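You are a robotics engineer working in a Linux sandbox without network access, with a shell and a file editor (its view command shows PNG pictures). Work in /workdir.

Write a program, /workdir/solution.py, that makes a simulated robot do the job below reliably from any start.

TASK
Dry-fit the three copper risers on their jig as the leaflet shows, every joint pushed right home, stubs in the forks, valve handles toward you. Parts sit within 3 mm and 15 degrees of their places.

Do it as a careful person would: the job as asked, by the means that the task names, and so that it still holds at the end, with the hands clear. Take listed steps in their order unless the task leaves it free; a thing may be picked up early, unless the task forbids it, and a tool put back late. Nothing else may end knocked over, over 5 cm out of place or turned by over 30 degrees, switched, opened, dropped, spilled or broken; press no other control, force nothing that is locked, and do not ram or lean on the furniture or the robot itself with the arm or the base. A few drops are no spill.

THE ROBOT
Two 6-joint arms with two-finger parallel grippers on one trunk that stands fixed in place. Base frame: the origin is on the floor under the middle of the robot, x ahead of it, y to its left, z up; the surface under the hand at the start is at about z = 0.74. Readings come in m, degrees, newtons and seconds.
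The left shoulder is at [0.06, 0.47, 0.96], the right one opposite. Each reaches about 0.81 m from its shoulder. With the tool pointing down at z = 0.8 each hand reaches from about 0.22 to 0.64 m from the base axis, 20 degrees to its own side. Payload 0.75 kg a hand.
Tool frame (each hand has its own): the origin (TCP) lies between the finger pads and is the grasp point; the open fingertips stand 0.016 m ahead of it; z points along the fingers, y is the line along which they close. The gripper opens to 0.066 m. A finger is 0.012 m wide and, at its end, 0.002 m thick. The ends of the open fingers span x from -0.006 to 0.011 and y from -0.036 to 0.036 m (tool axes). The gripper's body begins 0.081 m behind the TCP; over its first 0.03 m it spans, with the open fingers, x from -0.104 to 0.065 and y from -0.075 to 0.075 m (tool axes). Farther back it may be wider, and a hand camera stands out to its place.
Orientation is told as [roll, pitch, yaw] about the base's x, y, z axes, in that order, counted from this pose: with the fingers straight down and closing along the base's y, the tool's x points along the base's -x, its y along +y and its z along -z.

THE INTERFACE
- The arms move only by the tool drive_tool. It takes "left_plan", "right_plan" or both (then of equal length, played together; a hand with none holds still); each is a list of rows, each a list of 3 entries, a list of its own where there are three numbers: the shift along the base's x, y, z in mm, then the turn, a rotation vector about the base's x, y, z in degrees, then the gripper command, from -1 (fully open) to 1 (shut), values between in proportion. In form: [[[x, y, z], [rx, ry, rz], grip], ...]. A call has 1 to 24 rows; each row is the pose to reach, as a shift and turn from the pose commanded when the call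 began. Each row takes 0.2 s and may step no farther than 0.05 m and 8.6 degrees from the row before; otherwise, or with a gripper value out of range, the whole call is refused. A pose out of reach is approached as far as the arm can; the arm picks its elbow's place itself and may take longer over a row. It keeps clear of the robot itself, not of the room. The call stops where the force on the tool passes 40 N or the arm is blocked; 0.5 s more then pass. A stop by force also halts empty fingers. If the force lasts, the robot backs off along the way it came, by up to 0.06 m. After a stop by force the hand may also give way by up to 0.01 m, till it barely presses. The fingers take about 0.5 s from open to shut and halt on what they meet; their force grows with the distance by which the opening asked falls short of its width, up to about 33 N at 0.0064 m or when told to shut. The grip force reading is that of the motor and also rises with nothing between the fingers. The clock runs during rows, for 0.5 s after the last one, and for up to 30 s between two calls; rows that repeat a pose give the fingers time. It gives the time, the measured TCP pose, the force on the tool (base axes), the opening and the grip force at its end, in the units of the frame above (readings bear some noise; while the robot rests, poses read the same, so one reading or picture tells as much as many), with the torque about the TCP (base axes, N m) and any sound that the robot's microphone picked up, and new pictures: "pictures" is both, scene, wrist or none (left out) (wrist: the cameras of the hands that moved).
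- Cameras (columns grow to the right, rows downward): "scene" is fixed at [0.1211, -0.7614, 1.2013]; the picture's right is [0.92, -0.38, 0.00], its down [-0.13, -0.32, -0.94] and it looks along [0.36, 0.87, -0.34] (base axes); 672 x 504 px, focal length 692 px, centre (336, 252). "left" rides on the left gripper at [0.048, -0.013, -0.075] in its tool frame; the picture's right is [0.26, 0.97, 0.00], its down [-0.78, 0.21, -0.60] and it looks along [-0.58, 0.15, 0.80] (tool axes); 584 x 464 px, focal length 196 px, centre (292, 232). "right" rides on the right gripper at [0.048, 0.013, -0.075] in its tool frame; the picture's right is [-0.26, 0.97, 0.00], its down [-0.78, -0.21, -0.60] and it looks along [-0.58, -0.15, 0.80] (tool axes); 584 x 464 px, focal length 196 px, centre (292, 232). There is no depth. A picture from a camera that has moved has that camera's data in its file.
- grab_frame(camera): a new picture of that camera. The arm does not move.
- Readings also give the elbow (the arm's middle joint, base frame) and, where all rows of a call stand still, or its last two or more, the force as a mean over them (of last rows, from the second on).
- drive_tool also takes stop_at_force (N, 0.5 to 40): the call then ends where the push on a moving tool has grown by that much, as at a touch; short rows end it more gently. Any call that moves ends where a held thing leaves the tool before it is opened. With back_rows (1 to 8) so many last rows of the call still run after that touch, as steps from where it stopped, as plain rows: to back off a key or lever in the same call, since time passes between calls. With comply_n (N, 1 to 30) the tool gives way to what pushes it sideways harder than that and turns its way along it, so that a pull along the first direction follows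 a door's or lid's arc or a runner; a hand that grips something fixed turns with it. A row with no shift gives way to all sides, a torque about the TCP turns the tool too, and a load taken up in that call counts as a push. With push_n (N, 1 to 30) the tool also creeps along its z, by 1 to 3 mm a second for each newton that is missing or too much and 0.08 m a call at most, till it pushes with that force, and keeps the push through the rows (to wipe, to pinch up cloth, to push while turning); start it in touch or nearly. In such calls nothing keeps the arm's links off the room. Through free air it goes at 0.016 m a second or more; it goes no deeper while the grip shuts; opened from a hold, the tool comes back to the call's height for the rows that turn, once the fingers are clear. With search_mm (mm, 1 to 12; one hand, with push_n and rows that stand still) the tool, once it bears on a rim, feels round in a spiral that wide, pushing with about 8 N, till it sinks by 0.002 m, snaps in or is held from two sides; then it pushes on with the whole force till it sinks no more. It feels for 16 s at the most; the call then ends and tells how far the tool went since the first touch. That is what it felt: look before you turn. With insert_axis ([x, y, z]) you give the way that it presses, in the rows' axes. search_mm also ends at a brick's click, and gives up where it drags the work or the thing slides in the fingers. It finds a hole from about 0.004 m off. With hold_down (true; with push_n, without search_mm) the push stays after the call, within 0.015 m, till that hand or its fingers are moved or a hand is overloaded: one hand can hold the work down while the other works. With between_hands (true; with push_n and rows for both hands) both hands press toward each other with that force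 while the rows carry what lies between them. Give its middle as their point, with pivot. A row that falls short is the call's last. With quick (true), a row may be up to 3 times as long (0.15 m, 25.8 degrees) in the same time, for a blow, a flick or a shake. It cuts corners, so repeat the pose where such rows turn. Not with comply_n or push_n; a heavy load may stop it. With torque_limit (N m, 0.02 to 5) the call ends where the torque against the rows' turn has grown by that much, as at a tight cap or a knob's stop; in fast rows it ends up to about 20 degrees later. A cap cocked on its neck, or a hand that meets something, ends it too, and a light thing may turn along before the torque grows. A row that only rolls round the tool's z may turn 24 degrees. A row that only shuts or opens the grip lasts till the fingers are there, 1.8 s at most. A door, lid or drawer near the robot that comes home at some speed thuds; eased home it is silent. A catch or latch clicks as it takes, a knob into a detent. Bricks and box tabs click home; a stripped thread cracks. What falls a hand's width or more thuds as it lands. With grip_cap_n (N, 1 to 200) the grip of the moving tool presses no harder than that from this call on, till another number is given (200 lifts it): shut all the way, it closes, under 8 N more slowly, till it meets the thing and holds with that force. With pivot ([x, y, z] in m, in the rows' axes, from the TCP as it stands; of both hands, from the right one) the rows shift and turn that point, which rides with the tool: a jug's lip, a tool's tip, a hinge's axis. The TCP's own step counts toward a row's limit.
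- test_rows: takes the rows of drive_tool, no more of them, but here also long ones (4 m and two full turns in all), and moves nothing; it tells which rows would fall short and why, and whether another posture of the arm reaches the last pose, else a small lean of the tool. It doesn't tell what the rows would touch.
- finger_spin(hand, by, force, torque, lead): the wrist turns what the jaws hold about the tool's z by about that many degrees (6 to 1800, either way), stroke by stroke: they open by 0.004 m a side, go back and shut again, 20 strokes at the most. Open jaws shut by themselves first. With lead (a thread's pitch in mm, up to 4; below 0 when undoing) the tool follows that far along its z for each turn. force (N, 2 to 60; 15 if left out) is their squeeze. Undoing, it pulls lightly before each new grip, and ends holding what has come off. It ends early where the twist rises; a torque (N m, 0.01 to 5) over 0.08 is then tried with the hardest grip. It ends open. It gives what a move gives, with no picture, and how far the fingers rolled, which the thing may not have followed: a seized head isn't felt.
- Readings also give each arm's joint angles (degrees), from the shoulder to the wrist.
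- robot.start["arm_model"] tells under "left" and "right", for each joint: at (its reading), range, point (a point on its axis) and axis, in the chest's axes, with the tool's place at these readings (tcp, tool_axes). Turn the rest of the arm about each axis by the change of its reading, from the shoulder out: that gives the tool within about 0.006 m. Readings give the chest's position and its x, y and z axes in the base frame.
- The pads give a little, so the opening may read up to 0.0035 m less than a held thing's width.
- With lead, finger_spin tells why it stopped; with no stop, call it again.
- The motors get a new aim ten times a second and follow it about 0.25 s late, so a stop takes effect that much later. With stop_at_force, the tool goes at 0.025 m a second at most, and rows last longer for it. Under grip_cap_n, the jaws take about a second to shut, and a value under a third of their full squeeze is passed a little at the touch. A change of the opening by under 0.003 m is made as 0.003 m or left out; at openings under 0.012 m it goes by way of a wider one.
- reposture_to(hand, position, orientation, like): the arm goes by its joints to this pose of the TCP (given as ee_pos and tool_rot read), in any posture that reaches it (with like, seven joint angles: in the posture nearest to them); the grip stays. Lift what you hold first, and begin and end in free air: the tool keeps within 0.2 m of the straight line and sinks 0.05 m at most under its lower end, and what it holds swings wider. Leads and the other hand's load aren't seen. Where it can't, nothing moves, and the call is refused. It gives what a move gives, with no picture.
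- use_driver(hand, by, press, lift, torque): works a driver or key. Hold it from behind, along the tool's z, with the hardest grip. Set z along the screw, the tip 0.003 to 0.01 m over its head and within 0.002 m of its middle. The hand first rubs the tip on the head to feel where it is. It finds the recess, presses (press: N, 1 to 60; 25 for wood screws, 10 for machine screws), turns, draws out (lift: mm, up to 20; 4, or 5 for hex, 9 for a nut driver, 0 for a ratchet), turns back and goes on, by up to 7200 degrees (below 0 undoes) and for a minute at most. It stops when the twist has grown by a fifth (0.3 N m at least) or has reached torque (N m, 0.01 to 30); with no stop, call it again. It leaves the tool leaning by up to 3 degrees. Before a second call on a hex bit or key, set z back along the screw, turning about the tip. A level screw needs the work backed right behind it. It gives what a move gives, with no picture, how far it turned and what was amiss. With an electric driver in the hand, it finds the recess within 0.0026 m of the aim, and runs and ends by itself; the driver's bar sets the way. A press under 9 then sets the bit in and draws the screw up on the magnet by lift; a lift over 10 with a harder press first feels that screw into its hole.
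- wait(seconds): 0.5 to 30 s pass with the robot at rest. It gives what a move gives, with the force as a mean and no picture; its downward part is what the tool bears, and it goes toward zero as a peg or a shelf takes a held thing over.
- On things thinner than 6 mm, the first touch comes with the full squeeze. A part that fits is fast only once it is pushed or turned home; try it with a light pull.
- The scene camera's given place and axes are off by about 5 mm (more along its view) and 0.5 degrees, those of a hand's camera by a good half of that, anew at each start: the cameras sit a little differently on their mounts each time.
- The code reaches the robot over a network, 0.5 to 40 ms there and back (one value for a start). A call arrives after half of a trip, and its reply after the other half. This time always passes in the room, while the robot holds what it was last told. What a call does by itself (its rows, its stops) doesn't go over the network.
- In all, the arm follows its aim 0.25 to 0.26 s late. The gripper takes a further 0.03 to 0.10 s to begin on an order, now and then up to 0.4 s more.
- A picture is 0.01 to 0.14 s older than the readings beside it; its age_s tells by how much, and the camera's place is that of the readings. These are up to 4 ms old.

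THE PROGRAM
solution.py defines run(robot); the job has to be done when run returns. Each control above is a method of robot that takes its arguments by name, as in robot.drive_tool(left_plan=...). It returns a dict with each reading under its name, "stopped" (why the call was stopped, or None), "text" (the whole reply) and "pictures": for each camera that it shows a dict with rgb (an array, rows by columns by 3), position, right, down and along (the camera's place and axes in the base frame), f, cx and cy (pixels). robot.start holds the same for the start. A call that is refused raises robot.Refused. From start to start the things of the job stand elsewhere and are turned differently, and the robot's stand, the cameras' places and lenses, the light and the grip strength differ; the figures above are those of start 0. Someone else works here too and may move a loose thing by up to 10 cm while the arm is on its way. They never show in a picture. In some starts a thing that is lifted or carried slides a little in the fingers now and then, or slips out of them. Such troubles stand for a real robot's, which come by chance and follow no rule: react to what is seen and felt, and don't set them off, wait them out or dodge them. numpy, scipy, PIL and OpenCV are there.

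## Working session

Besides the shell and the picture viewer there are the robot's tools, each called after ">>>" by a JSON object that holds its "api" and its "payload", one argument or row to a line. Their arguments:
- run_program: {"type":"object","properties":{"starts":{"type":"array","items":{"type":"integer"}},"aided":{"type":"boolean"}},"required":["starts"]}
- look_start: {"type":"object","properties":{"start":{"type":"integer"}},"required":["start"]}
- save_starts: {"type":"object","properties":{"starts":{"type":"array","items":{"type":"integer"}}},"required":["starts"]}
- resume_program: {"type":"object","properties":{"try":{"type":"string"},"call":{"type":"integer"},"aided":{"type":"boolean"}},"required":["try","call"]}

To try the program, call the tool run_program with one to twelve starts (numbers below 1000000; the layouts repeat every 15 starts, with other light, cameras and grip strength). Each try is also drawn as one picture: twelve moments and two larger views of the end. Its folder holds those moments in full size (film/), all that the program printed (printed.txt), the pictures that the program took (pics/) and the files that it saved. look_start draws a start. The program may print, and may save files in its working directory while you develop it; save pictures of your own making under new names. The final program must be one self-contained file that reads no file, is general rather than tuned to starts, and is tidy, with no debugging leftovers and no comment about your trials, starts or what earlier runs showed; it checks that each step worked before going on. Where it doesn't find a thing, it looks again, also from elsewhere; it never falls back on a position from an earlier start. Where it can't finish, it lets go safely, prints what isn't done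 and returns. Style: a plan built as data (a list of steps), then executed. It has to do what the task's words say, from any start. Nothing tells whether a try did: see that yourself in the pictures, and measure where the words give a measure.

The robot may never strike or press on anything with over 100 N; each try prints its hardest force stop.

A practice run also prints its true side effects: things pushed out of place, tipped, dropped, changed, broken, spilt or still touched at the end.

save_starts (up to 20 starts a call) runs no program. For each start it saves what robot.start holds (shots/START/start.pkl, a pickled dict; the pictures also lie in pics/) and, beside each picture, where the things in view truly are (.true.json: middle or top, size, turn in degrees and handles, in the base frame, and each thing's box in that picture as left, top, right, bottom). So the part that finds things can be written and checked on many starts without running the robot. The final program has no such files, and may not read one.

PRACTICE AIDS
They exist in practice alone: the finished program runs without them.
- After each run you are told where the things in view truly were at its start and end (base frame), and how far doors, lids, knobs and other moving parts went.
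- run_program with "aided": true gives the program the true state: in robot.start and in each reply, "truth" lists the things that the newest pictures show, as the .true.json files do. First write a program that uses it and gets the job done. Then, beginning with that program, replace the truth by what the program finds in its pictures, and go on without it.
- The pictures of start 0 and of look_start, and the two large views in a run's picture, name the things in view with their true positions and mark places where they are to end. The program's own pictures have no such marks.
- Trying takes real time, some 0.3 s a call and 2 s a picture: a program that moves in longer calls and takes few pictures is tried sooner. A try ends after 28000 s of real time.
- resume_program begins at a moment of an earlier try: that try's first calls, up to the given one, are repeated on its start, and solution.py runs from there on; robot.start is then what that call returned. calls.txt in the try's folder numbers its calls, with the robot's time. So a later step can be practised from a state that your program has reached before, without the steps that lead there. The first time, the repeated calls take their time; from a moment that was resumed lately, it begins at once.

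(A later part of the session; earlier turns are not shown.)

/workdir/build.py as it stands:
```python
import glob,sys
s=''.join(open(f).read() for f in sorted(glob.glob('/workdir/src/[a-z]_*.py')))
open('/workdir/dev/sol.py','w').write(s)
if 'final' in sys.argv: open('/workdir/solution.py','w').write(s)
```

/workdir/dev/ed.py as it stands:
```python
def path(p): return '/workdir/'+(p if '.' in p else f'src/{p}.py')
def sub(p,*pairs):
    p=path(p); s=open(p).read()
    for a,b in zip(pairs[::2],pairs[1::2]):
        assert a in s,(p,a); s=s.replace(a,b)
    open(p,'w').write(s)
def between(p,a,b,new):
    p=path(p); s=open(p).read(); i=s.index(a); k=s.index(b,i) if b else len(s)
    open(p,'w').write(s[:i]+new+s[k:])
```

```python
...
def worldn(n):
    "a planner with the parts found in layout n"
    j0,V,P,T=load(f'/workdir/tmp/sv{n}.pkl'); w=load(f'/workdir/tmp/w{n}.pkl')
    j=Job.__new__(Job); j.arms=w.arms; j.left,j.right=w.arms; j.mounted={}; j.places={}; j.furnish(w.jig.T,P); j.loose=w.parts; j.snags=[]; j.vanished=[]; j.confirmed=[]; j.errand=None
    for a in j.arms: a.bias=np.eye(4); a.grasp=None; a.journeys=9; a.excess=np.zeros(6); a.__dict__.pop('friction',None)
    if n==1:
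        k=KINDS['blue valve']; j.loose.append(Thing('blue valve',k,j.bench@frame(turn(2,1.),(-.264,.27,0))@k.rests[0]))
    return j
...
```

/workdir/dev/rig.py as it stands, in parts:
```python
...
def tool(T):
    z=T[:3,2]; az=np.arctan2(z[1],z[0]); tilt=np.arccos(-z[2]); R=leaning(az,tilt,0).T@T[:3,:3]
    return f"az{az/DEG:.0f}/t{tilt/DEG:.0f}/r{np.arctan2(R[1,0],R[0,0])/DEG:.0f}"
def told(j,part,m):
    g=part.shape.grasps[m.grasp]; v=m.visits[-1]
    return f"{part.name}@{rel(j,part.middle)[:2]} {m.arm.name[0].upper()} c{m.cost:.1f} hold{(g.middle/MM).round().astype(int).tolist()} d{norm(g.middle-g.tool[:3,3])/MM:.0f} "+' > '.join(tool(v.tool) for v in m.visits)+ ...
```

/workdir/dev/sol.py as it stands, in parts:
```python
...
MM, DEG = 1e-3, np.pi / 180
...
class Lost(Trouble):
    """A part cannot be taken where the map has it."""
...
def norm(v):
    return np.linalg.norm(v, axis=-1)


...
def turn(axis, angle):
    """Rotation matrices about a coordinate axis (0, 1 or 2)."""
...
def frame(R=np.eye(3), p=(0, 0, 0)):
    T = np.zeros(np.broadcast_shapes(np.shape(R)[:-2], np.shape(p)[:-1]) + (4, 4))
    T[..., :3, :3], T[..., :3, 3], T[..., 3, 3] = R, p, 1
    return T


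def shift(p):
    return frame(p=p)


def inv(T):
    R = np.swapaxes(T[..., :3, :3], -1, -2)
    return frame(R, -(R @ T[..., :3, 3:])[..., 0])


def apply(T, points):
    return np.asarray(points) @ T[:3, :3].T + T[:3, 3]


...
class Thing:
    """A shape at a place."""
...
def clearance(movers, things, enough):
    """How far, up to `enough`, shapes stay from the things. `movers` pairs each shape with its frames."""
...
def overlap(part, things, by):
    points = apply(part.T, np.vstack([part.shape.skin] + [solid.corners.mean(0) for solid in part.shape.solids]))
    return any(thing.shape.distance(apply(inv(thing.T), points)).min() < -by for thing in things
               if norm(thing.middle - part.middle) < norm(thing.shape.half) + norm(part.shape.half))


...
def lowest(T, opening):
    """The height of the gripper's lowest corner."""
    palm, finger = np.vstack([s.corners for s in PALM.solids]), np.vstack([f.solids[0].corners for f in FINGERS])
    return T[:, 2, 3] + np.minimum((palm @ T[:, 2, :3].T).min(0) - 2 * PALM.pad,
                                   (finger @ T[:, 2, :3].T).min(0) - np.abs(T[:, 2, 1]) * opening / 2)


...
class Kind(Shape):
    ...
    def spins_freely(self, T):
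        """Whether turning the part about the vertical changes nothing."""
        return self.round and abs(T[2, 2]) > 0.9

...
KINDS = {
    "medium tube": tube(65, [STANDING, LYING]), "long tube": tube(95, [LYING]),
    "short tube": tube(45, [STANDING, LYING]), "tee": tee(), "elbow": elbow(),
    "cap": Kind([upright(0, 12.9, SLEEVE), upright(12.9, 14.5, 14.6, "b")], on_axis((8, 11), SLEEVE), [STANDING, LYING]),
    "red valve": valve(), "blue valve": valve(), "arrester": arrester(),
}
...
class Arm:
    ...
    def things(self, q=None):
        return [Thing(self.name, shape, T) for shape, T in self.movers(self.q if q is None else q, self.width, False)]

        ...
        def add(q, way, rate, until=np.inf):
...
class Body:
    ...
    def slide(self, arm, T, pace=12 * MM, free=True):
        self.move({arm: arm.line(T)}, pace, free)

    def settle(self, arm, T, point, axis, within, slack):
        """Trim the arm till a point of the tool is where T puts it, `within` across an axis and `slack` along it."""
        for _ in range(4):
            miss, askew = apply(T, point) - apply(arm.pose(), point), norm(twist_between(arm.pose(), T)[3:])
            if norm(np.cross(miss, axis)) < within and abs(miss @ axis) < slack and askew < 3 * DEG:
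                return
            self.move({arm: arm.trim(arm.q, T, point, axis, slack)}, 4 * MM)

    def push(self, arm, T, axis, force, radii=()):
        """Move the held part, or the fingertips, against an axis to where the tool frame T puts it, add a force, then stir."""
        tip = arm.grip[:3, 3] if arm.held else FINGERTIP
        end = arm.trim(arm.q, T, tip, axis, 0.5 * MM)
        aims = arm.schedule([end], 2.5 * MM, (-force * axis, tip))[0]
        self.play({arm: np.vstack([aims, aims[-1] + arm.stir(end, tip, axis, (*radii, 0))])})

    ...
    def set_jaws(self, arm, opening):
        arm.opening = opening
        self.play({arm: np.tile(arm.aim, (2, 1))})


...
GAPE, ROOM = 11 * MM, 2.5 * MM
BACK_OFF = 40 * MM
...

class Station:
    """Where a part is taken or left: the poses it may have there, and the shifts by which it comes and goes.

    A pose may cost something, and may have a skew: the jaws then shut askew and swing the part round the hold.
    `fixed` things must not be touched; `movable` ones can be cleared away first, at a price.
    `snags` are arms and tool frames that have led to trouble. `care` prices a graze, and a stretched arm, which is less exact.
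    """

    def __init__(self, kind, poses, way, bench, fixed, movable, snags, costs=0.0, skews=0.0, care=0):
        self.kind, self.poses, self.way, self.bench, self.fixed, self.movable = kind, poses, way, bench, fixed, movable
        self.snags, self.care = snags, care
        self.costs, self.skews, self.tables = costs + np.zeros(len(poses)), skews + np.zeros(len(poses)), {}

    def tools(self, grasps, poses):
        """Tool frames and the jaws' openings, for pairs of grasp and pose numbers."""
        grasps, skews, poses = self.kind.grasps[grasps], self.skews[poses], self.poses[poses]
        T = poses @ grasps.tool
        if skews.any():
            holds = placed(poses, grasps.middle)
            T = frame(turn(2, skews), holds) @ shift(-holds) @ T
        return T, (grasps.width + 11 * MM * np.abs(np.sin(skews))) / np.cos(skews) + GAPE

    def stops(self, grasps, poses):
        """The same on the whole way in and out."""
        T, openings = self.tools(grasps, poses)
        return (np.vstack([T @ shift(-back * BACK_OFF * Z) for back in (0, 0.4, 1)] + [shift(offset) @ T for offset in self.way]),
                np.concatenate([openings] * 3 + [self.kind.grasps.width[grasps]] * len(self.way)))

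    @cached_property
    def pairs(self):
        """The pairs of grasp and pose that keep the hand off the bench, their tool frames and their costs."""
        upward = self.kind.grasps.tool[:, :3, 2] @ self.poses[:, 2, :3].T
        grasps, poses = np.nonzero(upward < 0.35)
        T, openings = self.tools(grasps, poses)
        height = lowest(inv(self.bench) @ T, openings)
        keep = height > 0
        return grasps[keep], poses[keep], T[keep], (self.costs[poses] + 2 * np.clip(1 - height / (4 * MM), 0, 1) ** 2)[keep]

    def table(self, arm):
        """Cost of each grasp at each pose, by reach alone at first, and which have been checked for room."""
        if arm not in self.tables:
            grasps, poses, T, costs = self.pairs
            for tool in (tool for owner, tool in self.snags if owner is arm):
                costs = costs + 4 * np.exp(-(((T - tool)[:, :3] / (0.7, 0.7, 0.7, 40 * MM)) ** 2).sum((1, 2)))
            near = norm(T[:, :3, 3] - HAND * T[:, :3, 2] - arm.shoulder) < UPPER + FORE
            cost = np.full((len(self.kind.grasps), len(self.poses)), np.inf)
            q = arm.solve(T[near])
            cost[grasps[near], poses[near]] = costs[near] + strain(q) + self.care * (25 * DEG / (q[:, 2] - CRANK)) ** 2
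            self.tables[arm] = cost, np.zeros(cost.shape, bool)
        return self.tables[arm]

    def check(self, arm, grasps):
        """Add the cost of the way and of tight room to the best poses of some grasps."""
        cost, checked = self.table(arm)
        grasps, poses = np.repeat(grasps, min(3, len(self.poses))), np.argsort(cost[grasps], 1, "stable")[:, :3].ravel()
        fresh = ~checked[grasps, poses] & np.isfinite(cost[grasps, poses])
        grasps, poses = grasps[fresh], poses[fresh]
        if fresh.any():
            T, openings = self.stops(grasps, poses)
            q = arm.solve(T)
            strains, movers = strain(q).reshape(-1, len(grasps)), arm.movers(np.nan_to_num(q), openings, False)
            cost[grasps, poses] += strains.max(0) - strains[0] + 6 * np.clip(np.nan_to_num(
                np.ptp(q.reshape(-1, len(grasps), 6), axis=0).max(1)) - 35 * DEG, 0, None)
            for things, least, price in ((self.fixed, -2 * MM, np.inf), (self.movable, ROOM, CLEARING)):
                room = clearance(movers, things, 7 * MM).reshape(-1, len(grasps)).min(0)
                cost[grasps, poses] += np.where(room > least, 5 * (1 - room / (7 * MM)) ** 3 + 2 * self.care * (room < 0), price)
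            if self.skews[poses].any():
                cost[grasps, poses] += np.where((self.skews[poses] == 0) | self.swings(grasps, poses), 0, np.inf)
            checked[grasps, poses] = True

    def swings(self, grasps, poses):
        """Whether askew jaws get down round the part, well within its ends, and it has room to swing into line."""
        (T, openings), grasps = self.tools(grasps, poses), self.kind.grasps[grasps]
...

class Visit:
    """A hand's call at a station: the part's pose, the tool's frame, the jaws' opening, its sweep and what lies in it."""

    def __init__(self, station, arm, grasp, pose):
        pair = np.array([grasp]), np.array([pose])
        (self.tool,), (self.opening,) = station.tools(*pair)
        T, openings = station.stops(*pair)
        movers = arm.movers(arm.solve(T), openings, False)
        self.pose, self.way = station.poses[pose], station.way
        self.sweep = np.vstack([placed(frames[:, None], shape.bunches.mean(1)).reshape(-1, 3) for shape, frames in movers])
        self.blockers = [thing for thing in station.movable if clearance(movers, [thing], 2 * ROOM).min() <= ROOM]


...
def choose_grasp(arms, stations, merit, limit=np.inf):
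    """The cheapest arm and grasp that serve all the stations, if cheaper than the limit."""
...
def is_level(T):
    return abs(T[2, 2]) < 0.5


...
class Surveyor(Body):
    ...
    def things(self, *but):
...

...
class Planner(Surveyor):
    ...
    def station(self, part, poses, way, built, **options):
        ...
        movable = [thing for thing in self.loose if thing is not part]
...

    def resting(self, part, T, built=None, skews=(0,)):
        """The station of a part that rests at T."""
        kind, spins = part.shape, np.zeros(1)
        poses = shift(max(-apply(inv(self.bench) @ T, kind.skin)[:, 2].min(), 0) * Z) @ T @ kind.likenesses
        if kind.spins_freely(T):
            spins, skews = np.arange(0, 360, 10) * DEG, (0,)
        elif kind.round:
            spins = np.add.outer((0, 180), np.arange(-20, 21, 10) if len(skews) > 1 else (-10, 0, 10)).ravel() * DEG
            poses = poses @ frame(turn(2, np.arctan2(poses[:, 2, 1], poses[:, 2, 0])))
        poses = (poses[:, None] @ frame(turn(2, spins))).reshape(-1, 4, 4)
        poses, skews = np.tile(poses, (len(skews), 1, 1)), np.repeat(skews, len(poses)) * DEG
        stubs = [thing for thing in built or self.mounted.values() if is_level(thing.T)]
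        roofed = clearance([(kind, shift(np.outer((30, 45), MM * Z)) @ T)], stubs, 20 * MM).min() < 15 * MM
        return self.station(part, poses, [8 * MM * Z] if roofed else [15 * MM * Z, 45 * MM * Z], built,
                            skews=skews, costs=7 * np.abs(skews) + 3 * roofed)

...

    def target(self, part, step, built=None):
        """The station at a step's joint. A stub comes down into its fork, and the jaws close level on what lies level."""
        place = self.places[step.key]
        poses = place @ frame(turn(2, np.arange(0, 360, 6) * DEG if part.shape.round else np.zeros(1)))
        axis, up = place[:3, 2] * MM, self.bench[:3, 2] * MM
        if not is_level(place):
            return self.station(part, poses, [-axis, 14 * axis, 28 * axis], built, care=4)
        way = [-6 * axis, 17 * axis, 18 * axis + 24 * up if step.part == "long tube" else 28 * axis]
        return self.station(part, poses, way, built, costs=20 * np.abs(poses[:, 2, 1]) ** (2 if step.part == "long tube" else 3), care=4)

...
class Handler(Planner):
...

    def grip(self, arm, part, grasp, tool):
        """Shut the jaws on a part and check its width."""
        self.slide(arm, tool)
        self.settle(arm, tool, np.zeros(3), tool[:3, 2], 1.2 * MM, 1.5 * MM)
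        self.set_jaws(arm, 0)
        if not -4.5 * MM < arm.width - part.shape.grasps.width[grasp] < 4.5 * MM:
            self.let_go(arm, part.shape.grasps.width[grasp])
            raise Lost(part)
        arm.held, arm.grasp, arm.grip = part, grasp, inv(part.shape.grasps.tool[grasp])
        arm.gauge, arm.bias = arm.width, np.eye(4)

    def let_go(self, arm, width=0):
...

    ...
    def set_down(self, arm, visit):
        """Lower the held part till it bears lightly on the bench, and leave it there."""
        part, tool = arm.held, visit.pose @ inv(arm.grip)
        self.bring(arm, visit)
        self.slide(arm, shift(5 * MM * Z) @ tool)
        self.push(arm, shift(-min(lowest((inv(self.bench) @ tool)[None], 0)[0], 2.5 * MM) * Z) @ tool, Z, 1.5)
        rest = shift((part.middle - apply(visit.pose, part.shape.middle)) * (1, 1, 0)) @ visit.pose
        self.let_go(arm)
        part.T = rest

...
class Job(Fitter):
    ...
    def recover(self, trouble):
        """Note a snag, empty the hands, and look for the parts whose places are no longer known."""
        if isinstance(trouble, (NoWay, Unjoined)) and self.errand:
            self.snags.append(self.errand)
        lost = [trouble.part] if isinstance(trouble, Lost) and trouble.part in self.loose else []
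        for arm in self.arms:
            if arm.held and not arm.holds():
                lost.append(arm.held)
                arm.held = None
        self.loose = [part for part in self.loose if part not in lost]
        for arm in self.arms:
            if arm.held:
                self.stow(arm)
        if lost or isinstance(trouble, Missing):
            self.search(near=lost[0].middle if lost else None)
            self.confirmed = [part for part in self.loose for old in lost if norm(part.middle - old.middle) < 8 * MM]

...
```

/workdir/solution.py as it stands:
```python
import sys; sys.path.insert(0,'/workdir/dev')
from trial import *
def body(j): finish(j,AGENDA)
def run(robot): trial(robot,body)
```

```bash
cd /workdir && cat > tmp/e4.py <<'E'
import sys; sys.path.insert(0,'/workdir/dev')
from ed import *
sub('f_plan','costs=0.0, skews=0.0, care=0):','costs=0.0, skews=0.0, care=0, dip=0):','self.snags, self.care = snags, care','self.snags, self.care, self.dip = snags, care, dip',
'keep = height > 0','keep = height > -self.dip','2 * np.clip(1 - height / (4 * MM), 0, 1) ** 2','2 * np.clip(1 - height / (4 * MM), 0, None) ** 2')
sub('g_job','def resting(self, part, T, built=None, skews=(0,)):','def resting(self, part, T, built=None, skews=(0,), far=False):',
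'np.arange(-20, 21, 10) if len(skews) > 1 else (-10, 0, 10)','np.arange(-30, 31, 5) if far else (-10, 0, 10)',
'costs=7 * np.abs(skews) + 3 * roofed)','costs=7 * np.abs(skews) + 3 * roofed, dip=4.5 * MM * far)')
E
python3 tmp/e4.py && python3 build.py && cat > tmp/o5.py <<'E'
import sys; sys.path.insert(0,'/workdir/dev')
from ghost import *
rng=np.random.default_rng(1); n=int(sys.argv[1]); j=worldn(n); K=KINDS['long tube']; res=Counter()
def best(p,**k): return choose_grasp(j.arms,[j.resting(p,p.T,**k)],K.carrying)
for p in [p for p in j.loose if p.name=='long tube']:
    for k in (dict(),dict(far=True),dict(skews=range(-45,46,15))): m=best(p,**k); print(n,list(k),m and told(j,p,m)[:75])
j.loose=[]
for i in range(int(sys.argv[2])):
    x,y,a=rng.uniform(0,100),rng.uniform(-280,-150),rng.uniform(0,180)
    p=Thing('long tube',K,j.bench@frame(turn(2,a*DEG),(x*MM,y*MM,0))@K.rests[0])
    if overlap(p,j.things()[1:],0): continue
    ms=[best(p,**k) for k in (dict(),dict(far=True),dict(skews=range(-45,46,15)))]
    res[tuple(bool(m) and m.cost<14 for m in ms)]+=1
print(n,'plain,lean,skew',dict(res))
E
(for n in 4 9; do OMP_NUM_THREADS=1 python3 tmp/o5.py $n 120; done > tmp/a.txt 2>&1 & OMP_NUM_THREADS=1 python3 tmp/o5.py 5 120 > tmp/b.txt 2>&1; wait); cat tmp/a.txt tmp/b.txt | sed 's/np\.//g'
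```

```text
4 [] None
4 ['far'] long tube@[66, -170] R c7.4 hold[0, 0, 47] d12 az22/t25/r89 STAGE[66, -170,
4 ['skews'] None
4 [] long tube@[-188, -110] R c0.7 hold[0, 0, 47] d12 az-81/t1/r180 STAGE[-188, 
4 ['far'] long tube@[-188, -110] R c0.7 hold[0, 0, 47] d12 az-81/t1/r180 STAGE[-188, 
4 ['skews'] long tube@[-188, -110] R c0.7 hold[0, 0, 47] d12 az-81/t1/r180 STAGE[-188, 
4 [] long tube@[-137, -186] R c1.4 hold[0, 0, 89] d12 az-87/t1/r-180 STAGE[-137,
4 ['far'] long tube@[-137, -186] R c1.4 hold[0, 0, 89] d12 az-87/t1/r-180 STAGE[-137,
4 ['skews'] long tube@[-137, -186] R c1.4 hold[0, 0, 89] d12 az-87/t1/r-0 STAGE[-137, -
4 plain,lean,skew {(False, True_, True_): 14, (True_, True_, True_): 47, (False, True_, False): 5, (False, False, False): 2}
9 [] long tube@[46, -222] R c4.3 hold[0, 0, 89] d12 az32/t14/r-47 STAGE[46, -222
9 ['far'] long tube@[46, -222] R c3.7 hold[0, 0, 89] d12 az-14/t15/r88 STAGE[46, -222
9 ['skews'] long tube@[46, -222] R c4.3 hold[0, 0, 89] d12 az32/t14/r-47 STAGE[46, -222
9 [] long tube@[-32, -197] R c1.1 hold[0, 0, 89] d8 az88/t9/r0 STAGE[-32, -197, 
9 ['far'] long tube@[-32, -197] R c1.0 hold[0, 0, 89] d8 az59/t10/r-29 STAGE[-32, -19
9 ['skews'] long tube@[-32, -197] R c1.1 hold[0, 0, 89] d8 az88/t9/r0 STAGE[-32, -197, 
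9 [] long tube@[-152, -182] R c0.9 hold[0, 0, 54] d12 az-96/t20/r-180 STAGE[-153
9 ['far'] long tube@[-152, -182] R c0.9 hold[0, 0, 54] d12 az-96/t20/r-180 STAGE[-153
9 ['skews'] long tube@[-152, -182] R c0.9 hold[0, 0, 54] d12 az-96/t20/r-180 STAGE[-153
9 plain,lean,skew {(False, True_, False): 4, (True_, True_, True_): 46, (False, False, False): 5, (False, True_, True_): 15}
5 [] None
5 ['far'] long tube@[32, -216] R c7.8 hold[0, 0, 89] d12 az17/t22/r-64 STAGE[32, -216
5 ['skews'] long tube@[32, -216] R c12.6 hold[0, 0, 68] d12 az49/t40/r-0 STAGE[32, -216
5 [] long tube@[-120, -192] R c0.8 hold[0, 0, 47] d12 az45/t14/r-48 STAGE[-120, 
5 ['far'] long tube@[-120, -192] R c0.7 hold[0, 0, 47] d12 az34/t18/r-59 STAGE[-120, 
5 ['skews'] long tube@[-120, -192] R c0.8 hold[0, 0, 47] d12 az45/t14/r-48 STAGE[-120, 
5 [] long tube@[-55, -190] R c1.4 hold[0, 0, 89] d8 az46/t14/r-46 STAGE[-55, -19
5 ['far'] long tube@[-55, -190] R c1.4 hold[0, 0, 89] d8 az46/t14/r-46 STAGE[-55, -19
5 ['skews'] long tube@[-55, -190] R c1.4 hold[0, 0, 89] d8 az46/t14/r-46 STAGE[-55, -19
5 plain,lean,skew {(False, False, False): 31, (False, True_, False): 3, (True_, True_, True_): 18, (False, False_, True_): 2, (False, True_, True_): 16}
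```

```bash
cd /workdir && cat > tmp/e5.py <<'E'
import sys; sys.path.insert(0,'/workdir/dev')
from ed import *
between('f_plan','class Station:','    def table(','''class Station:
    """Where a part is taken or left: the poses it may have there, each at a cost, and the shifts by which it comes and goes.

    `fixed` things must not be touched; `movable` ones can be cleared away first, at a price.
    `snags` are arms and tool frames that have led to trouble. `care` prices a graze, and a stretched arm, which is less exact.
    `dip` lets the lower finger of a hand that leans sideways reach the bench before the jaws are shut.
    """

    def __init__(self, kind, poses, way, bench, fixed, movable, snags, costs=0.0, care=0, dip=0):
        self.kind, self.poses, self.way, self.bench, self.fixed, self.movable = kind, poses, way, bench, fixed, movable
        self.snags, self.costs, self.care, self.dip, self.tables = snags, costs + np.zeros(len(poses)), care, dip, {}

    def tools(self, grasps, poses):
        """Tool frames and the jaws' openings, for pairs of grasp and pose numbers."""
        return self.poses[poses] @ self.kind.grasps.tool[grasps], self.kind.grasps.width[grasps] + GAPE

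    def stops(self, grasps, poses):
        """The same on the whole way in and out."""
        T, openings = self.tools(grasps, poses)
        return (np.vstack([T @ shift(-back * BACK_OFF * Z) for back in (0, 0.4, 1)] + [shift(offset) @ T for offset in self.way]),
                np.concatenate([openings] * 3 + [openings - GAPE] * len(self.way)))

    @cached_property
    def pairs(self):
        """The pairs of grasp and pose that keep the hand off the bench, their tool frames and their costs."""
        upward = self.kind.grasps.tool[:, :3, 2] @ self.poses[:, 2, :3].T
        grasps, poses = np.nonzero(upward < 0.35)
        T, openings = self.tools(grasps, poses)
        height = lowest(inv(self.bench) @ T, openings)
        keep = height > -self.dip * np.abs(T[:, 2, 1])
        return grasps[keep], poses[keep], T[keep], (self.costs[poses] + 2 * np.clip(1 - height / (4 * MM), 0, None) ** 2)[keep]

''')
between('f_plan','            if self.skews[poses].any():','class Visit','''            checked[grasps, poses] = True


''')
between('g_job','    def resting(','    def target(','''    def resting(self, part, T, built=None, far=False):
        """The station of a part that rests at T. If that is far off, the hand may lean well over to the side."""
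        kind, spins = part.shape, np.zeros(1)
        poses = shift(max(-apply(inv(self.bench) @ T, kind.skin)[:, 2].min(), 0) * Z) @ T @ kind.likenesses
        if kind.spins_freely(T):
            spins = np.arange(0, 360, 10) * DEG
        elif kind.round:
            spins = np.add.outer((0, 180), np.arange(-30, 31, 5) if far else (-10, 0, 10)).ravel() * DEG
            poses = poses @ frame(turn(2, np.arctan2(poses[:, 2, 1], poses[:, 2, 0])))
        poses = (poses[:, None] @ frame(turn(2, spins))).reshape(-1, 4, 4)
        stubs = [thing for thing in built or self.mounted.values() if is_level(thing.T)]
        roofed = clearance([(kind, shift(np.outer((30, 45), MM * Z)) @ T)], stubs, 20 * MM).min() < 15 * MM
        way = [8 * MM * Z] if roofed else [15 * MM * Z, 45 * MM * Z]
        return self.station(part, poses, way, built, costs=3 * roofed, dip=9 * MM * far)

    def source(self, part, built=None):
        return self.resting(part, part.T, built, min(norm(part.middle - arm.shoulder) for arm in self.arms) > 0.64)

''')
between('h_work','    def grip(','        arm.held, arm.grasp','''    def headroom(self, tool, opening):
        """How far the gripper is above the bench."""
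        return lowest((inv(self.bench) @ tool)[None], opening)[0]

    def grip(self, arm, part, grasp, tool):
        """Shut the jaws on a part and check its width. A finger that meets the bench is kept lightly on it meanwhile."""
        width, room = part.shape.grasps.width[grasp], self.headroom(tool, arm.opening)
        clear = shift((MM - room) * Z) @ tool if room < 0 else tool
        self.slide(arm, clear)
        self.settle(arm, clear, np.zeros(3), tool[:3, 2], 1.2 * MM, 1.5 * MM)
        if room < 0:
            self.push(arm, tool, Z, 1.5)
            self.set_jaws(arm, width + 4 * MM)
        self.set_jaws(arm, 0)
        if abs(arm.width - width) > 4.5 * MM:
            self.let_go(arm, width)
            raise Lost(part)
''')
sub('h_work','min(lowest((inv(self.bench) @ tool)[None], 0)[0], 2.5 * MM)','min(self.headroom(tool, 0), 2.5 * MM)')
sub('h_work','''        if isinstance(trouble, (NoWay, Unjoined)) and self.errand:
''','''        if self.errand:
''')
E
python3 tmp/e5.py && python3 build.py && grep -n skew src/*.py | cut -c1-120; grep -n "errand" src/*.py | cut -c1-140
```

```text
src/c_arms.py:229:            miss, askew = apply(T, point) - apply(arm.pose(), point), norm(twist_between(arm.pose(), T
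src/c_arms.py:230:            if norm(np.cross(miss, axis)) < within and abs(miss @ axis) < slack and askew < 3 * DEG:
src/h_work.py:270:        rest, skew, spent, stale, presses, watches, setbacks = None, np.zeros(3), [], np.inf, 0, 0, 0
src/h_work.py:299:                    skew = np.clip(skew - 0.5 * miss * (aside < 2 * MM), -MM, MM)
src/h_work.py:307:                    any(self.peck(arm, shift(skew) @ seat, place, step.base == "flange") for _ in rang
src/g_job.py:66:        self.vanished, self.confirmed, self.snags, self.errand = [], [], [], None
src/h_work.py:18:        self.errand = arm, visit.tool
src/h_work.py:23:        self.errand = arm, visit.tool
src/h_work.py:493:        if self.errand:
src/h_work.py:494:            self.snags.append(self.errand)
src/h_work.py:523:                self.errand = None
```

```bash
cd /workdir && ls && cat solution.py && wc -l src/*.py && ls runs 2>/dev/null | tail -5
```

```text
build.py
dev
pics
runs
shots
solution.py
src
start0
tmp
import sys; sys.path.insert(0,'/workdir/dev')
from trial import *
def body(j): finish(j,AGENDA)
def run(robot): trial(robot,body)
   167 src/a_base.py
   376 src/b_shapes.py
   247 src/c_arms.py
   168 src/d_vision.py
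   222 src/e_survey.py
   190 src/f_plan.py
   305 src/g_job.py
   551 src/h_work.py
  2226 total
045_start46
045_start47
045_start50
045_start53
045_start54
```

```bash
cd /workdir && cat src/g_job.py
```

```text
# ---------------------------------------------------------------- the plan

class Step(namedtuple("Step", "part riser base")):
    """A part goes on a riser, into or onto its base."""

    @property
    def key(self):
        return self.riser, self.part

    @property
    def below(self):
        return self.riser, self.base

    def __str__(self):
        return f"{self.part} of the {self.riser} riser"


PLAN = [
    Step("medium tube", "cold", "flange"), Step("medium tube", "hot", "flange"), Step("medium tube", "return", "flange"),
    Step("tee", "cold", "medium tube"), Step("tee", "hot", "medium tube"), Step("elbow", "return", "medium tube"),
    Step("long tube", "cold", "tee"), Step("long tube", "hot", "tee"), Step("long tube", "return", "elbow"),
    Step("cap", "cold", "long tube"), Step("cap", "hot", "long tube"), Step("cap", "return", "long tube"),
    Step("short tube", "cold", "tee"), Step("short tube", "hot", "tee"),
    Step("blue valve", "cold", "short tube"), Step("red valve", "hot", "short tube"),
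    Step("arrester", "cold", "blue valve"), Step("arrester", "hot", "red valve"),
]

MOUNTING = [("mount", step) for step in PLAN]
AGENDA = ([("survey",), ("tow",), ("make_room",), *MOUNTING[:6], ("make_room",), *MOUNTING[6:]]
          + [("review", step) for part in ("blue valve", "red valve", "arrester", "cap") for step in PLAN if step.part == part])

# First views of the left hand (x, y, z in cm; azimuth, tilt, roll in degrees); the right hand mirrors them.
SURVEY = [(34, 18, 93, -30, 5, 0), (45, 27, 93, 20, 30, -60), (42, 14, 93, 5, 55, 0), (36, -2, 93, -20, 40, -40),
          (52, 8, 94, -15, 58, -150), (54, 22, 94, 10, 50, -160), (43, 2, 93, -55, 35, 120), (33, 8, 93, -50, 15, 90),
          (50, 8, 93, -85, 60, 0), (44, 0, 96, -75, 80, -20)]
# Stretches of the bench to look over, from the jig (mm), and the room that things not yet seen may take.
ZONES = [(-230, 290), (-210, 150), (-70, 140), (-40, 270), (70, 220), (60, 50), (40, -170), (-200, -170), (-190, 0)]
UNSEEN = Shape(box((200, 900), (-900, 900), (700, 860), False),
               Hull([(x, y, z) for x, z in ((560, 740), (900, 740), (900, 1100), (770, 1100)) for y in (-900, 900)], False))
CLUTTER = Shape(box((-312, 200), (-400, 400), (-BOARD, 66), False))


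def reviews(riser, *parts):
    """The tasks of looking at those of the named parts that a riser has."""
    return [("review", step) for part in parts for step in PLAN if step.key == (riser, part)]


def is_level(T):
    return abs(T[2, 2]) < 0.5


def ring(radius, z=0):
    return turn(2, np.arange(6) * np.pi / 3)[:, :, 0] * radius + z * Z


# ---------------------------------------------------------------- knowing the bench

class Surveyor(Body):
    """Keeps the map: the fixtures, the loose parts, and the mounted ones with their places, by riser and name."""

    def __init__(self, robot):
        super().__init__(robot)
        self.fixtures, self.loose, self.mounted, self.places = [Thing("bench", UNSEEN, np.eye(4))], [], {}, {}
        self.vanished, self.confirmed, self.snags, self.errand = [], [], [], None

    def things(self, *but):
        return [thing for thing in [*self.fixtures, *self.mounted.values(), *self.loose] if thing not in but]

    def go(self, arm, *goals):
        """Move to the first of these postures to which there is a clear way; the narrower the way, the slower."""
        for berth, q in itertools.product(BERTHS, goals):
            path = route(arm, q, self.things(arm.held) + self.other(arm).things(), berth)
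            if path is not None:
                return self.move({arm: path}, berth + 4 * MM)
        raise NoWay(f"the {arm.name} arm finds no clear way")

    def park(self, *arms):
        """Bring arms to their rest. If one is hemmed in by the other, that goes first."""
        for arm in arms:
            if np.abs(arm.q - PARK).max() > 5 * DEG:
                try:
                    self.go(arm, PARK)
                except NoWay:
                    self.go(self.other(arm), PARK)
                    self.go(arm, PARK)

    def look(self, arm):
        """A new picture. Loose parts in whose places it shows the bare mat are noted."""
        view = View(self.robot.grab_frame(camera=arm.name)["pictures"][arm.name], arm, self.other(arm))
        self.vanished += [part for part in self.loose if view.frames(part.middle) and view.mat_share(part) > 0.85
                          and not hidden(part.middle[None], view.eye, opaque(self.things(part)), 5 * MM)]
        return view

    def take_stock(self):
        for part in self.vanished:
            if part in self.loose and part not in self.confirmed:
                raise Lost(part)

    def photograph(self):
        """The first pictures, each time from a slightly different height."""
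        self.move({arm: PARK for arm in self.arms})
        views, lift = [], RNG.uniform(0, 1.5)
        for arm in self.arms:
            for x, y, z, azimuth, tilt, roll in SURVEY:
                R = leaning(-arm.sign * azimuth * DEG, tilt * DEG, -arm.sign * roll * DEG)
                self.go(arm, arm.solve(frame(R, np.array([x, -arm.sign * y, z + lift]) / 100)))
                views.append(self.look(arm))
            self.park(arm)
        return views

    def furnish(self, jig, points):
        self.jig, self.bench = Thing("jig", JIG, jig), jig @ shift(-BOARD * MM * Z)
        self.fixtures = [Thing("bench", BENCH, jig), self.jig, Thing("plinth", PLINTH, np.eye(4)),
                         Thing("leaflet", LEAFLET, find_leaflet(points, jig))]
        self.fixtures += [Thing("furniture", shape, jig) for shape in (RACK, CRADLE, *NEIGHBOURS)]
        for riser, place in FLANGES.items():
            self.places[riser, "flange"] = jig @ place
            self.mounted[riser, "flange"] = Thing("flange", FLANGE, self.places[riser, "flange"])
        for part, riser, base in PLAN:
            self.places[riser, part] = self.places[riser, base] @ outlet(base, part)
        self.landmarks = [self.jig, *self.mounted.values()]

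    def missing(self):
        have = Counter(thing.name for thing in self.things())
        return list((Counter(step.part for step in PLAN) - have).elements())

    def scout(self, spots, slant):
        """Look down on spots of the bench, each from a direction taken by chance."""
        views, clutter = [], Thing("clutter", CLUTTER, self.jig.T)
        self.fixtures.append(clutter)
        for spot in spots:
            arm, wish = self.left if spot[1] > 0 else self.right, unit(Z + slant * ring(1)[RNG.integers(6)])
            try:
                self.park(self.other(arm))
                self.go(arm, *viewpoints(arm, spot + ring(70 * MM), self.things(), self.things(clutter),
                                         lambda way: 8 * (1 - way @ wish), (0.16, 0.25)))
                views.append(self.look(arm))
            except Trouble:
                continue
        self.fixtures.remove(clutter)
        return views

    def search(self, views=(), near=None):
        """Find the missing parts: near a spot, if there is one to suspect, then all over the bench."""
        self.park(*self.arms)
        views, zones = list(views), apply(self.bench, np.c_[ZONES, np.full(len(ZONES), 10)] * MM)
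        rounds = [(zones, 0.2, near is not None), (zones, 0.7, near is not None), (zones, 0.7, True)]
        if near is not None:
            rounds[1] = rounds[0]
            rounds[0] = (np.r_[near[:2], BENCH_HEIGHT + 10 * MM] + ring(50 * MM)[[0, 2, 3, 5]], 0.5, True)
        for spots, slant, anyhow in rounds:
            views += self.scout(spots, slant)
            chart = Chart(views, self.jig.T)
            self.loose = [part for part in self.loose if not chart.lacks(part)]
            self.loose += find_parts(chart, self.missing(), self.things(), anyhow)
            if not self.missing():
                break
        self.park(*self.arms)

    def survey(self):
        views = self.photograph()
        points = calibrate(self.arms, views)
        self.furnish(find_jig(views), points)
        self.search(views)


# ---------------------------------------------------------------- choosing what to do

class Planner(Surveyor):
    """Finds grasps, and places on the bench to change them."""

    def station(self, part, poses, way, built, **options):
        fixed = self.fixtures[1:] + [thing for thing in built or self.mounted.values() if thing is not part]
        movable = [thing for thing in self.loose if thing is not part]
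        return Station(part.shape, poses, way, self.bench, fixed, movable, self.snags, **options)

    def resting(self, part, T, built=None, far=False):
        """The station of a part that rests at T. If that is far off, the hand may lean well over to the side."""
        kind, spins = part.shape, np.zeros(1)
        poses = shift(max(-apply(inv(self.bench) @ T, kind.skin)[:, 2].min(), 0) * Z) @ T @ kind.likenesses
        if kind.spins_freely(T):
            spins = np.arange(0, 360, 10) * DEG
        elif kind.round:
            spins = np.add.outer((0, 180), np.arange(-30, 31, 5) if far else (-10, 0, 10)).ravel() * DEG
            poses = poses @ frame(turn(2, np.arctan2(poses[:, 2, 1], poses[:, 2, 0])))
        poses = (poses[:, None] @ frame(turn(2, spins))).reshape(-1, 4, 4)
        stubs = [thing for thing in built or self.mounted.values() if is_level(thing.T)]
        roofed = clearance([(kind, shift(np.outer((30, 45), MM * Z)) @ T)], stubs, 20 * MM).min() < 15 * MM
        way = [8 * MM * Z] if roofed else [15 * MM * Z, 45 * MM * Z]
        return self.station(part, poses, way, built, costs=3 * roofed, dip=9 * MM * far)

    def source(self, part, built=None):
        return self.resting(part, part.T, built, min(norm(part.middle - arm.shoulder) for arm in self.arms) > 0.64)

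    def target(self, part, step, built=None):
        """The station at a step's joint. A stub comes down into its fork, and the jaws close level on what lies level."""
        place = self.places[step.key]
        poses = place @ frame(turn(2, np.arange(0, 360, 6) * DEG if part.shape.round else np.zeros(1)))
        axis, up = place[:3, 2] * MM, self.bench[:3, 2] * MM
        if not is_level(place):
            return self.station(part, poses, [-axis, 14 * axis, 28 * axis], built, care=4)
        way = [-6 * axis, 17 * axis, 18 * axis + 24 * up if step.part == "long tube" else 28 * axis]
        return self.station(part, poses, way, built, costs=20 * np.abs(poses[:, 2, 1]) ** (2 if step.part == "long tube" else 3), care=4)

    def built_before(self, step):
        """The flanges and the parts that are to be in place before a step."""
        return self.landmarks[1:] + [Thing(name, KINDS[name], self.places[riser, name]) for name, riser, _ in PLAN[:PLAN.index(step)]]

    def free_spots(self, part, shunned):
        """The roomiest spots in front of the jig, off the sweep of the shunned visits: to the left, in the middle, to the right."""
        x, y = grid(np.arange(-270, -140, 10), np.arange(-220, 290, 10))
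        spots = apply(self.bench, np.c_[x, y, 0 * x] * MM)
        room = np.min([thing.shape.distance(apply(inv(thing.T), spots + 5 * MM * Z)) for thing in self.things(part)[1:]]
                      + [norm((spots[:, None] + 40 * MM * Z - visit.sweep) * (1, 1, 0.6)).min(1) - 25 * MM for visit in shunned]
                      + [(x + 330) * MM], 0)
        merit = np.minimum(room, norm(part.shape.half) + 45 * MM) - 0.1 * np.abs(spots[:, 0] - 0.38)
        sides = np.digitize(spots[:, 1], (-0.06, 0.08)) + 9 * (room < 23 * MM)
        return [spots[sides == side][merit[sides == side].argmax()] for side in range(3) if side in sides]

    def stages(self, part, built=None, shunned=()):
        """The stations where a part may be set down."""
        kind = part.shape
        rests = kind.rests[:{"tee": 2, "elbow": 1}.get(part.name, 2 if abs(part.T[2, 2]) < 0.9 else 1)]
        poses = [frame(self.bench[:3, :3] @ turn(2, yaw * DEG), spot) @ rest for spot in self.free_spots(part, shunned) for rest in rests
                 for yaw in range(0, 1 if kind.spins_freely(rest) else 180 if "tube" in part.name else 360, 20)]
        room = clearance([(kind, np.reshape(poses, (-1, 4, 4)))], self.things(part)[1:], 15 * MM)
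        return [self.resting(part, T, built) for T in itertools.compress(poses, room > 14 * MM)]

    def staging(self, part, step, limit=np.inf, shunned=()):
        """The best move that sets a part down where it can be taken for its step, or failing that, anywhere."""
        kind, built = part.shape, self.built_before(step)
        source, stages, target = self.source(part), self.stages(part, built, shunned), self.target(part, step, built)
        onward, best = [(target, kind.joining)] + ([] if limit < np.inf else [(None, 0)]), None
        if not choose_grasp(self.arms, [source], kind.carrying, limit):
            return None
        for goal, merit in onward:
            bounds = [bound(self.arms, [source, stage], kind.carrying) + (goal and bound(self.arms, [stage, goal], merit) or 0)
                      for stage in stages]
            for rank, i in enumerate(np.argsort(bounds)):
                if bounds[i] + 0.1 * rank < limit:
                    second = choose_grasp(self.arms, [stages[i], goal], merit, limit) if goal else Move(20, None, None, None)
                    first = second and choose_grasp(self.arms, [source, stages[i]], kind.carrying, limit - second.cost)
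                    if first:
                        best = first._replace(cost=first.cost + second.cost)
                        limit = best.cost
            if best:
                return best
        return None

    def next_move(self, step):
        """The part to take for a step, the move, and whether that move goes to the joint."""
        parts = [part for part in self.loose if part.name == step.part]
        if not parts:
            raise Missing(f"no {step.part} is to be found")
        target, best, limit = self.target(parts[0], step), None, np.inf
        for part in parts:
            target = self.target(part, step) if self.crowds_jig(part) or self.crowds_jig(parts[0]) else target
            move = choose_grasp(self.arms, [self.source(part), target], part.shape.joining, limit)
            if move:
                best, limit = (part, move, True), move.cost
        ideal = choose_grasp(self.arms, [target], parts[0].shape.joining)
        if not ideal:
            raise Trouble(f"no hand can reach the {step.riser} riser with a {step.part}")
        for part in parts:
            move = limit - DETOUR > ideal.cost + 1.5 and self.staging(part, step, limit - DETOUR)
            if move:
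                best, limit = (part, move, False), move.cost + DETOUR
        if not best:
            raise Lost(parts[0], "lies where no hand can take it")
        return best

    def towing(self, valve, step):
        """The long tube to tow a valve by, the move, and the shortest haul along the jig that brings the valve within easy reach."""
        poses, up, options = self.places[step.key] @ frame(turn(2, np.arange(0, 360, 6) * DEG)), MM * Z, []
        for side in (1, -1):
            hauls = (self.jig.T[:3, :3] @ (3, side * length, 0) * MM for length in range(60, 240, 20))
            haul = next((haul for haul in hauls if choose_grasp(
                self.arms, [self.resting(valve, shift(0.9 * haul) @ valve.T)], valve.shape.carrying, 3)), None)
            track = [] if haul is None else [(valve.shape, shift(np.outer(np.linspace(0.1, 1, 10), haul)) @ valve.T)]
            if not track or clearance(track, [*self.fixtures[1:], *self.mounted.values()], ROOM).min() < 0:
                continue
            way = [-up, 14 * up, haul / 2, haul, haul + 28 * up, 28 * up]
            for tube in (part for part in self.loose if part.name == "long tube"):
                if move := choose_grasp(self.arms, [self.source(tube), self.station(tube, poses, way, None)], tube.shape.joining):
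                    move.visits[1].blockers += [part for part in self.loose if part is not valve
                                                and clearance(track, [part], 10 * MM).min() < 10 * MM]
                    options.append((tube, move, haul))
        if not options:
            raise Trouble(f"the {valve.name} cannot be brought within reach")
        return min(options, key=lambda option: option[1].cost)

    def crowds_jig(self, part):
        x, y, _ = apply(inv(self.jig.T), part.middle)
        return x > -0.14 and abs(y) < 0.3

    def last_use(self, part):
        return [step for step in PLAN if step.part == part.name][-1]

    def shut_in(self, part):
        """Whether the risers will make a part much harder to take by the time it is needed."""
        now, later = (choose_grasp(self.arms, [self.source(part, built)], part.shape.carrying)
                      for built in (None, self.built_before(self.last_use(part))))
        return bool(now) and (not later or later.cost > now.cost + 2)
```

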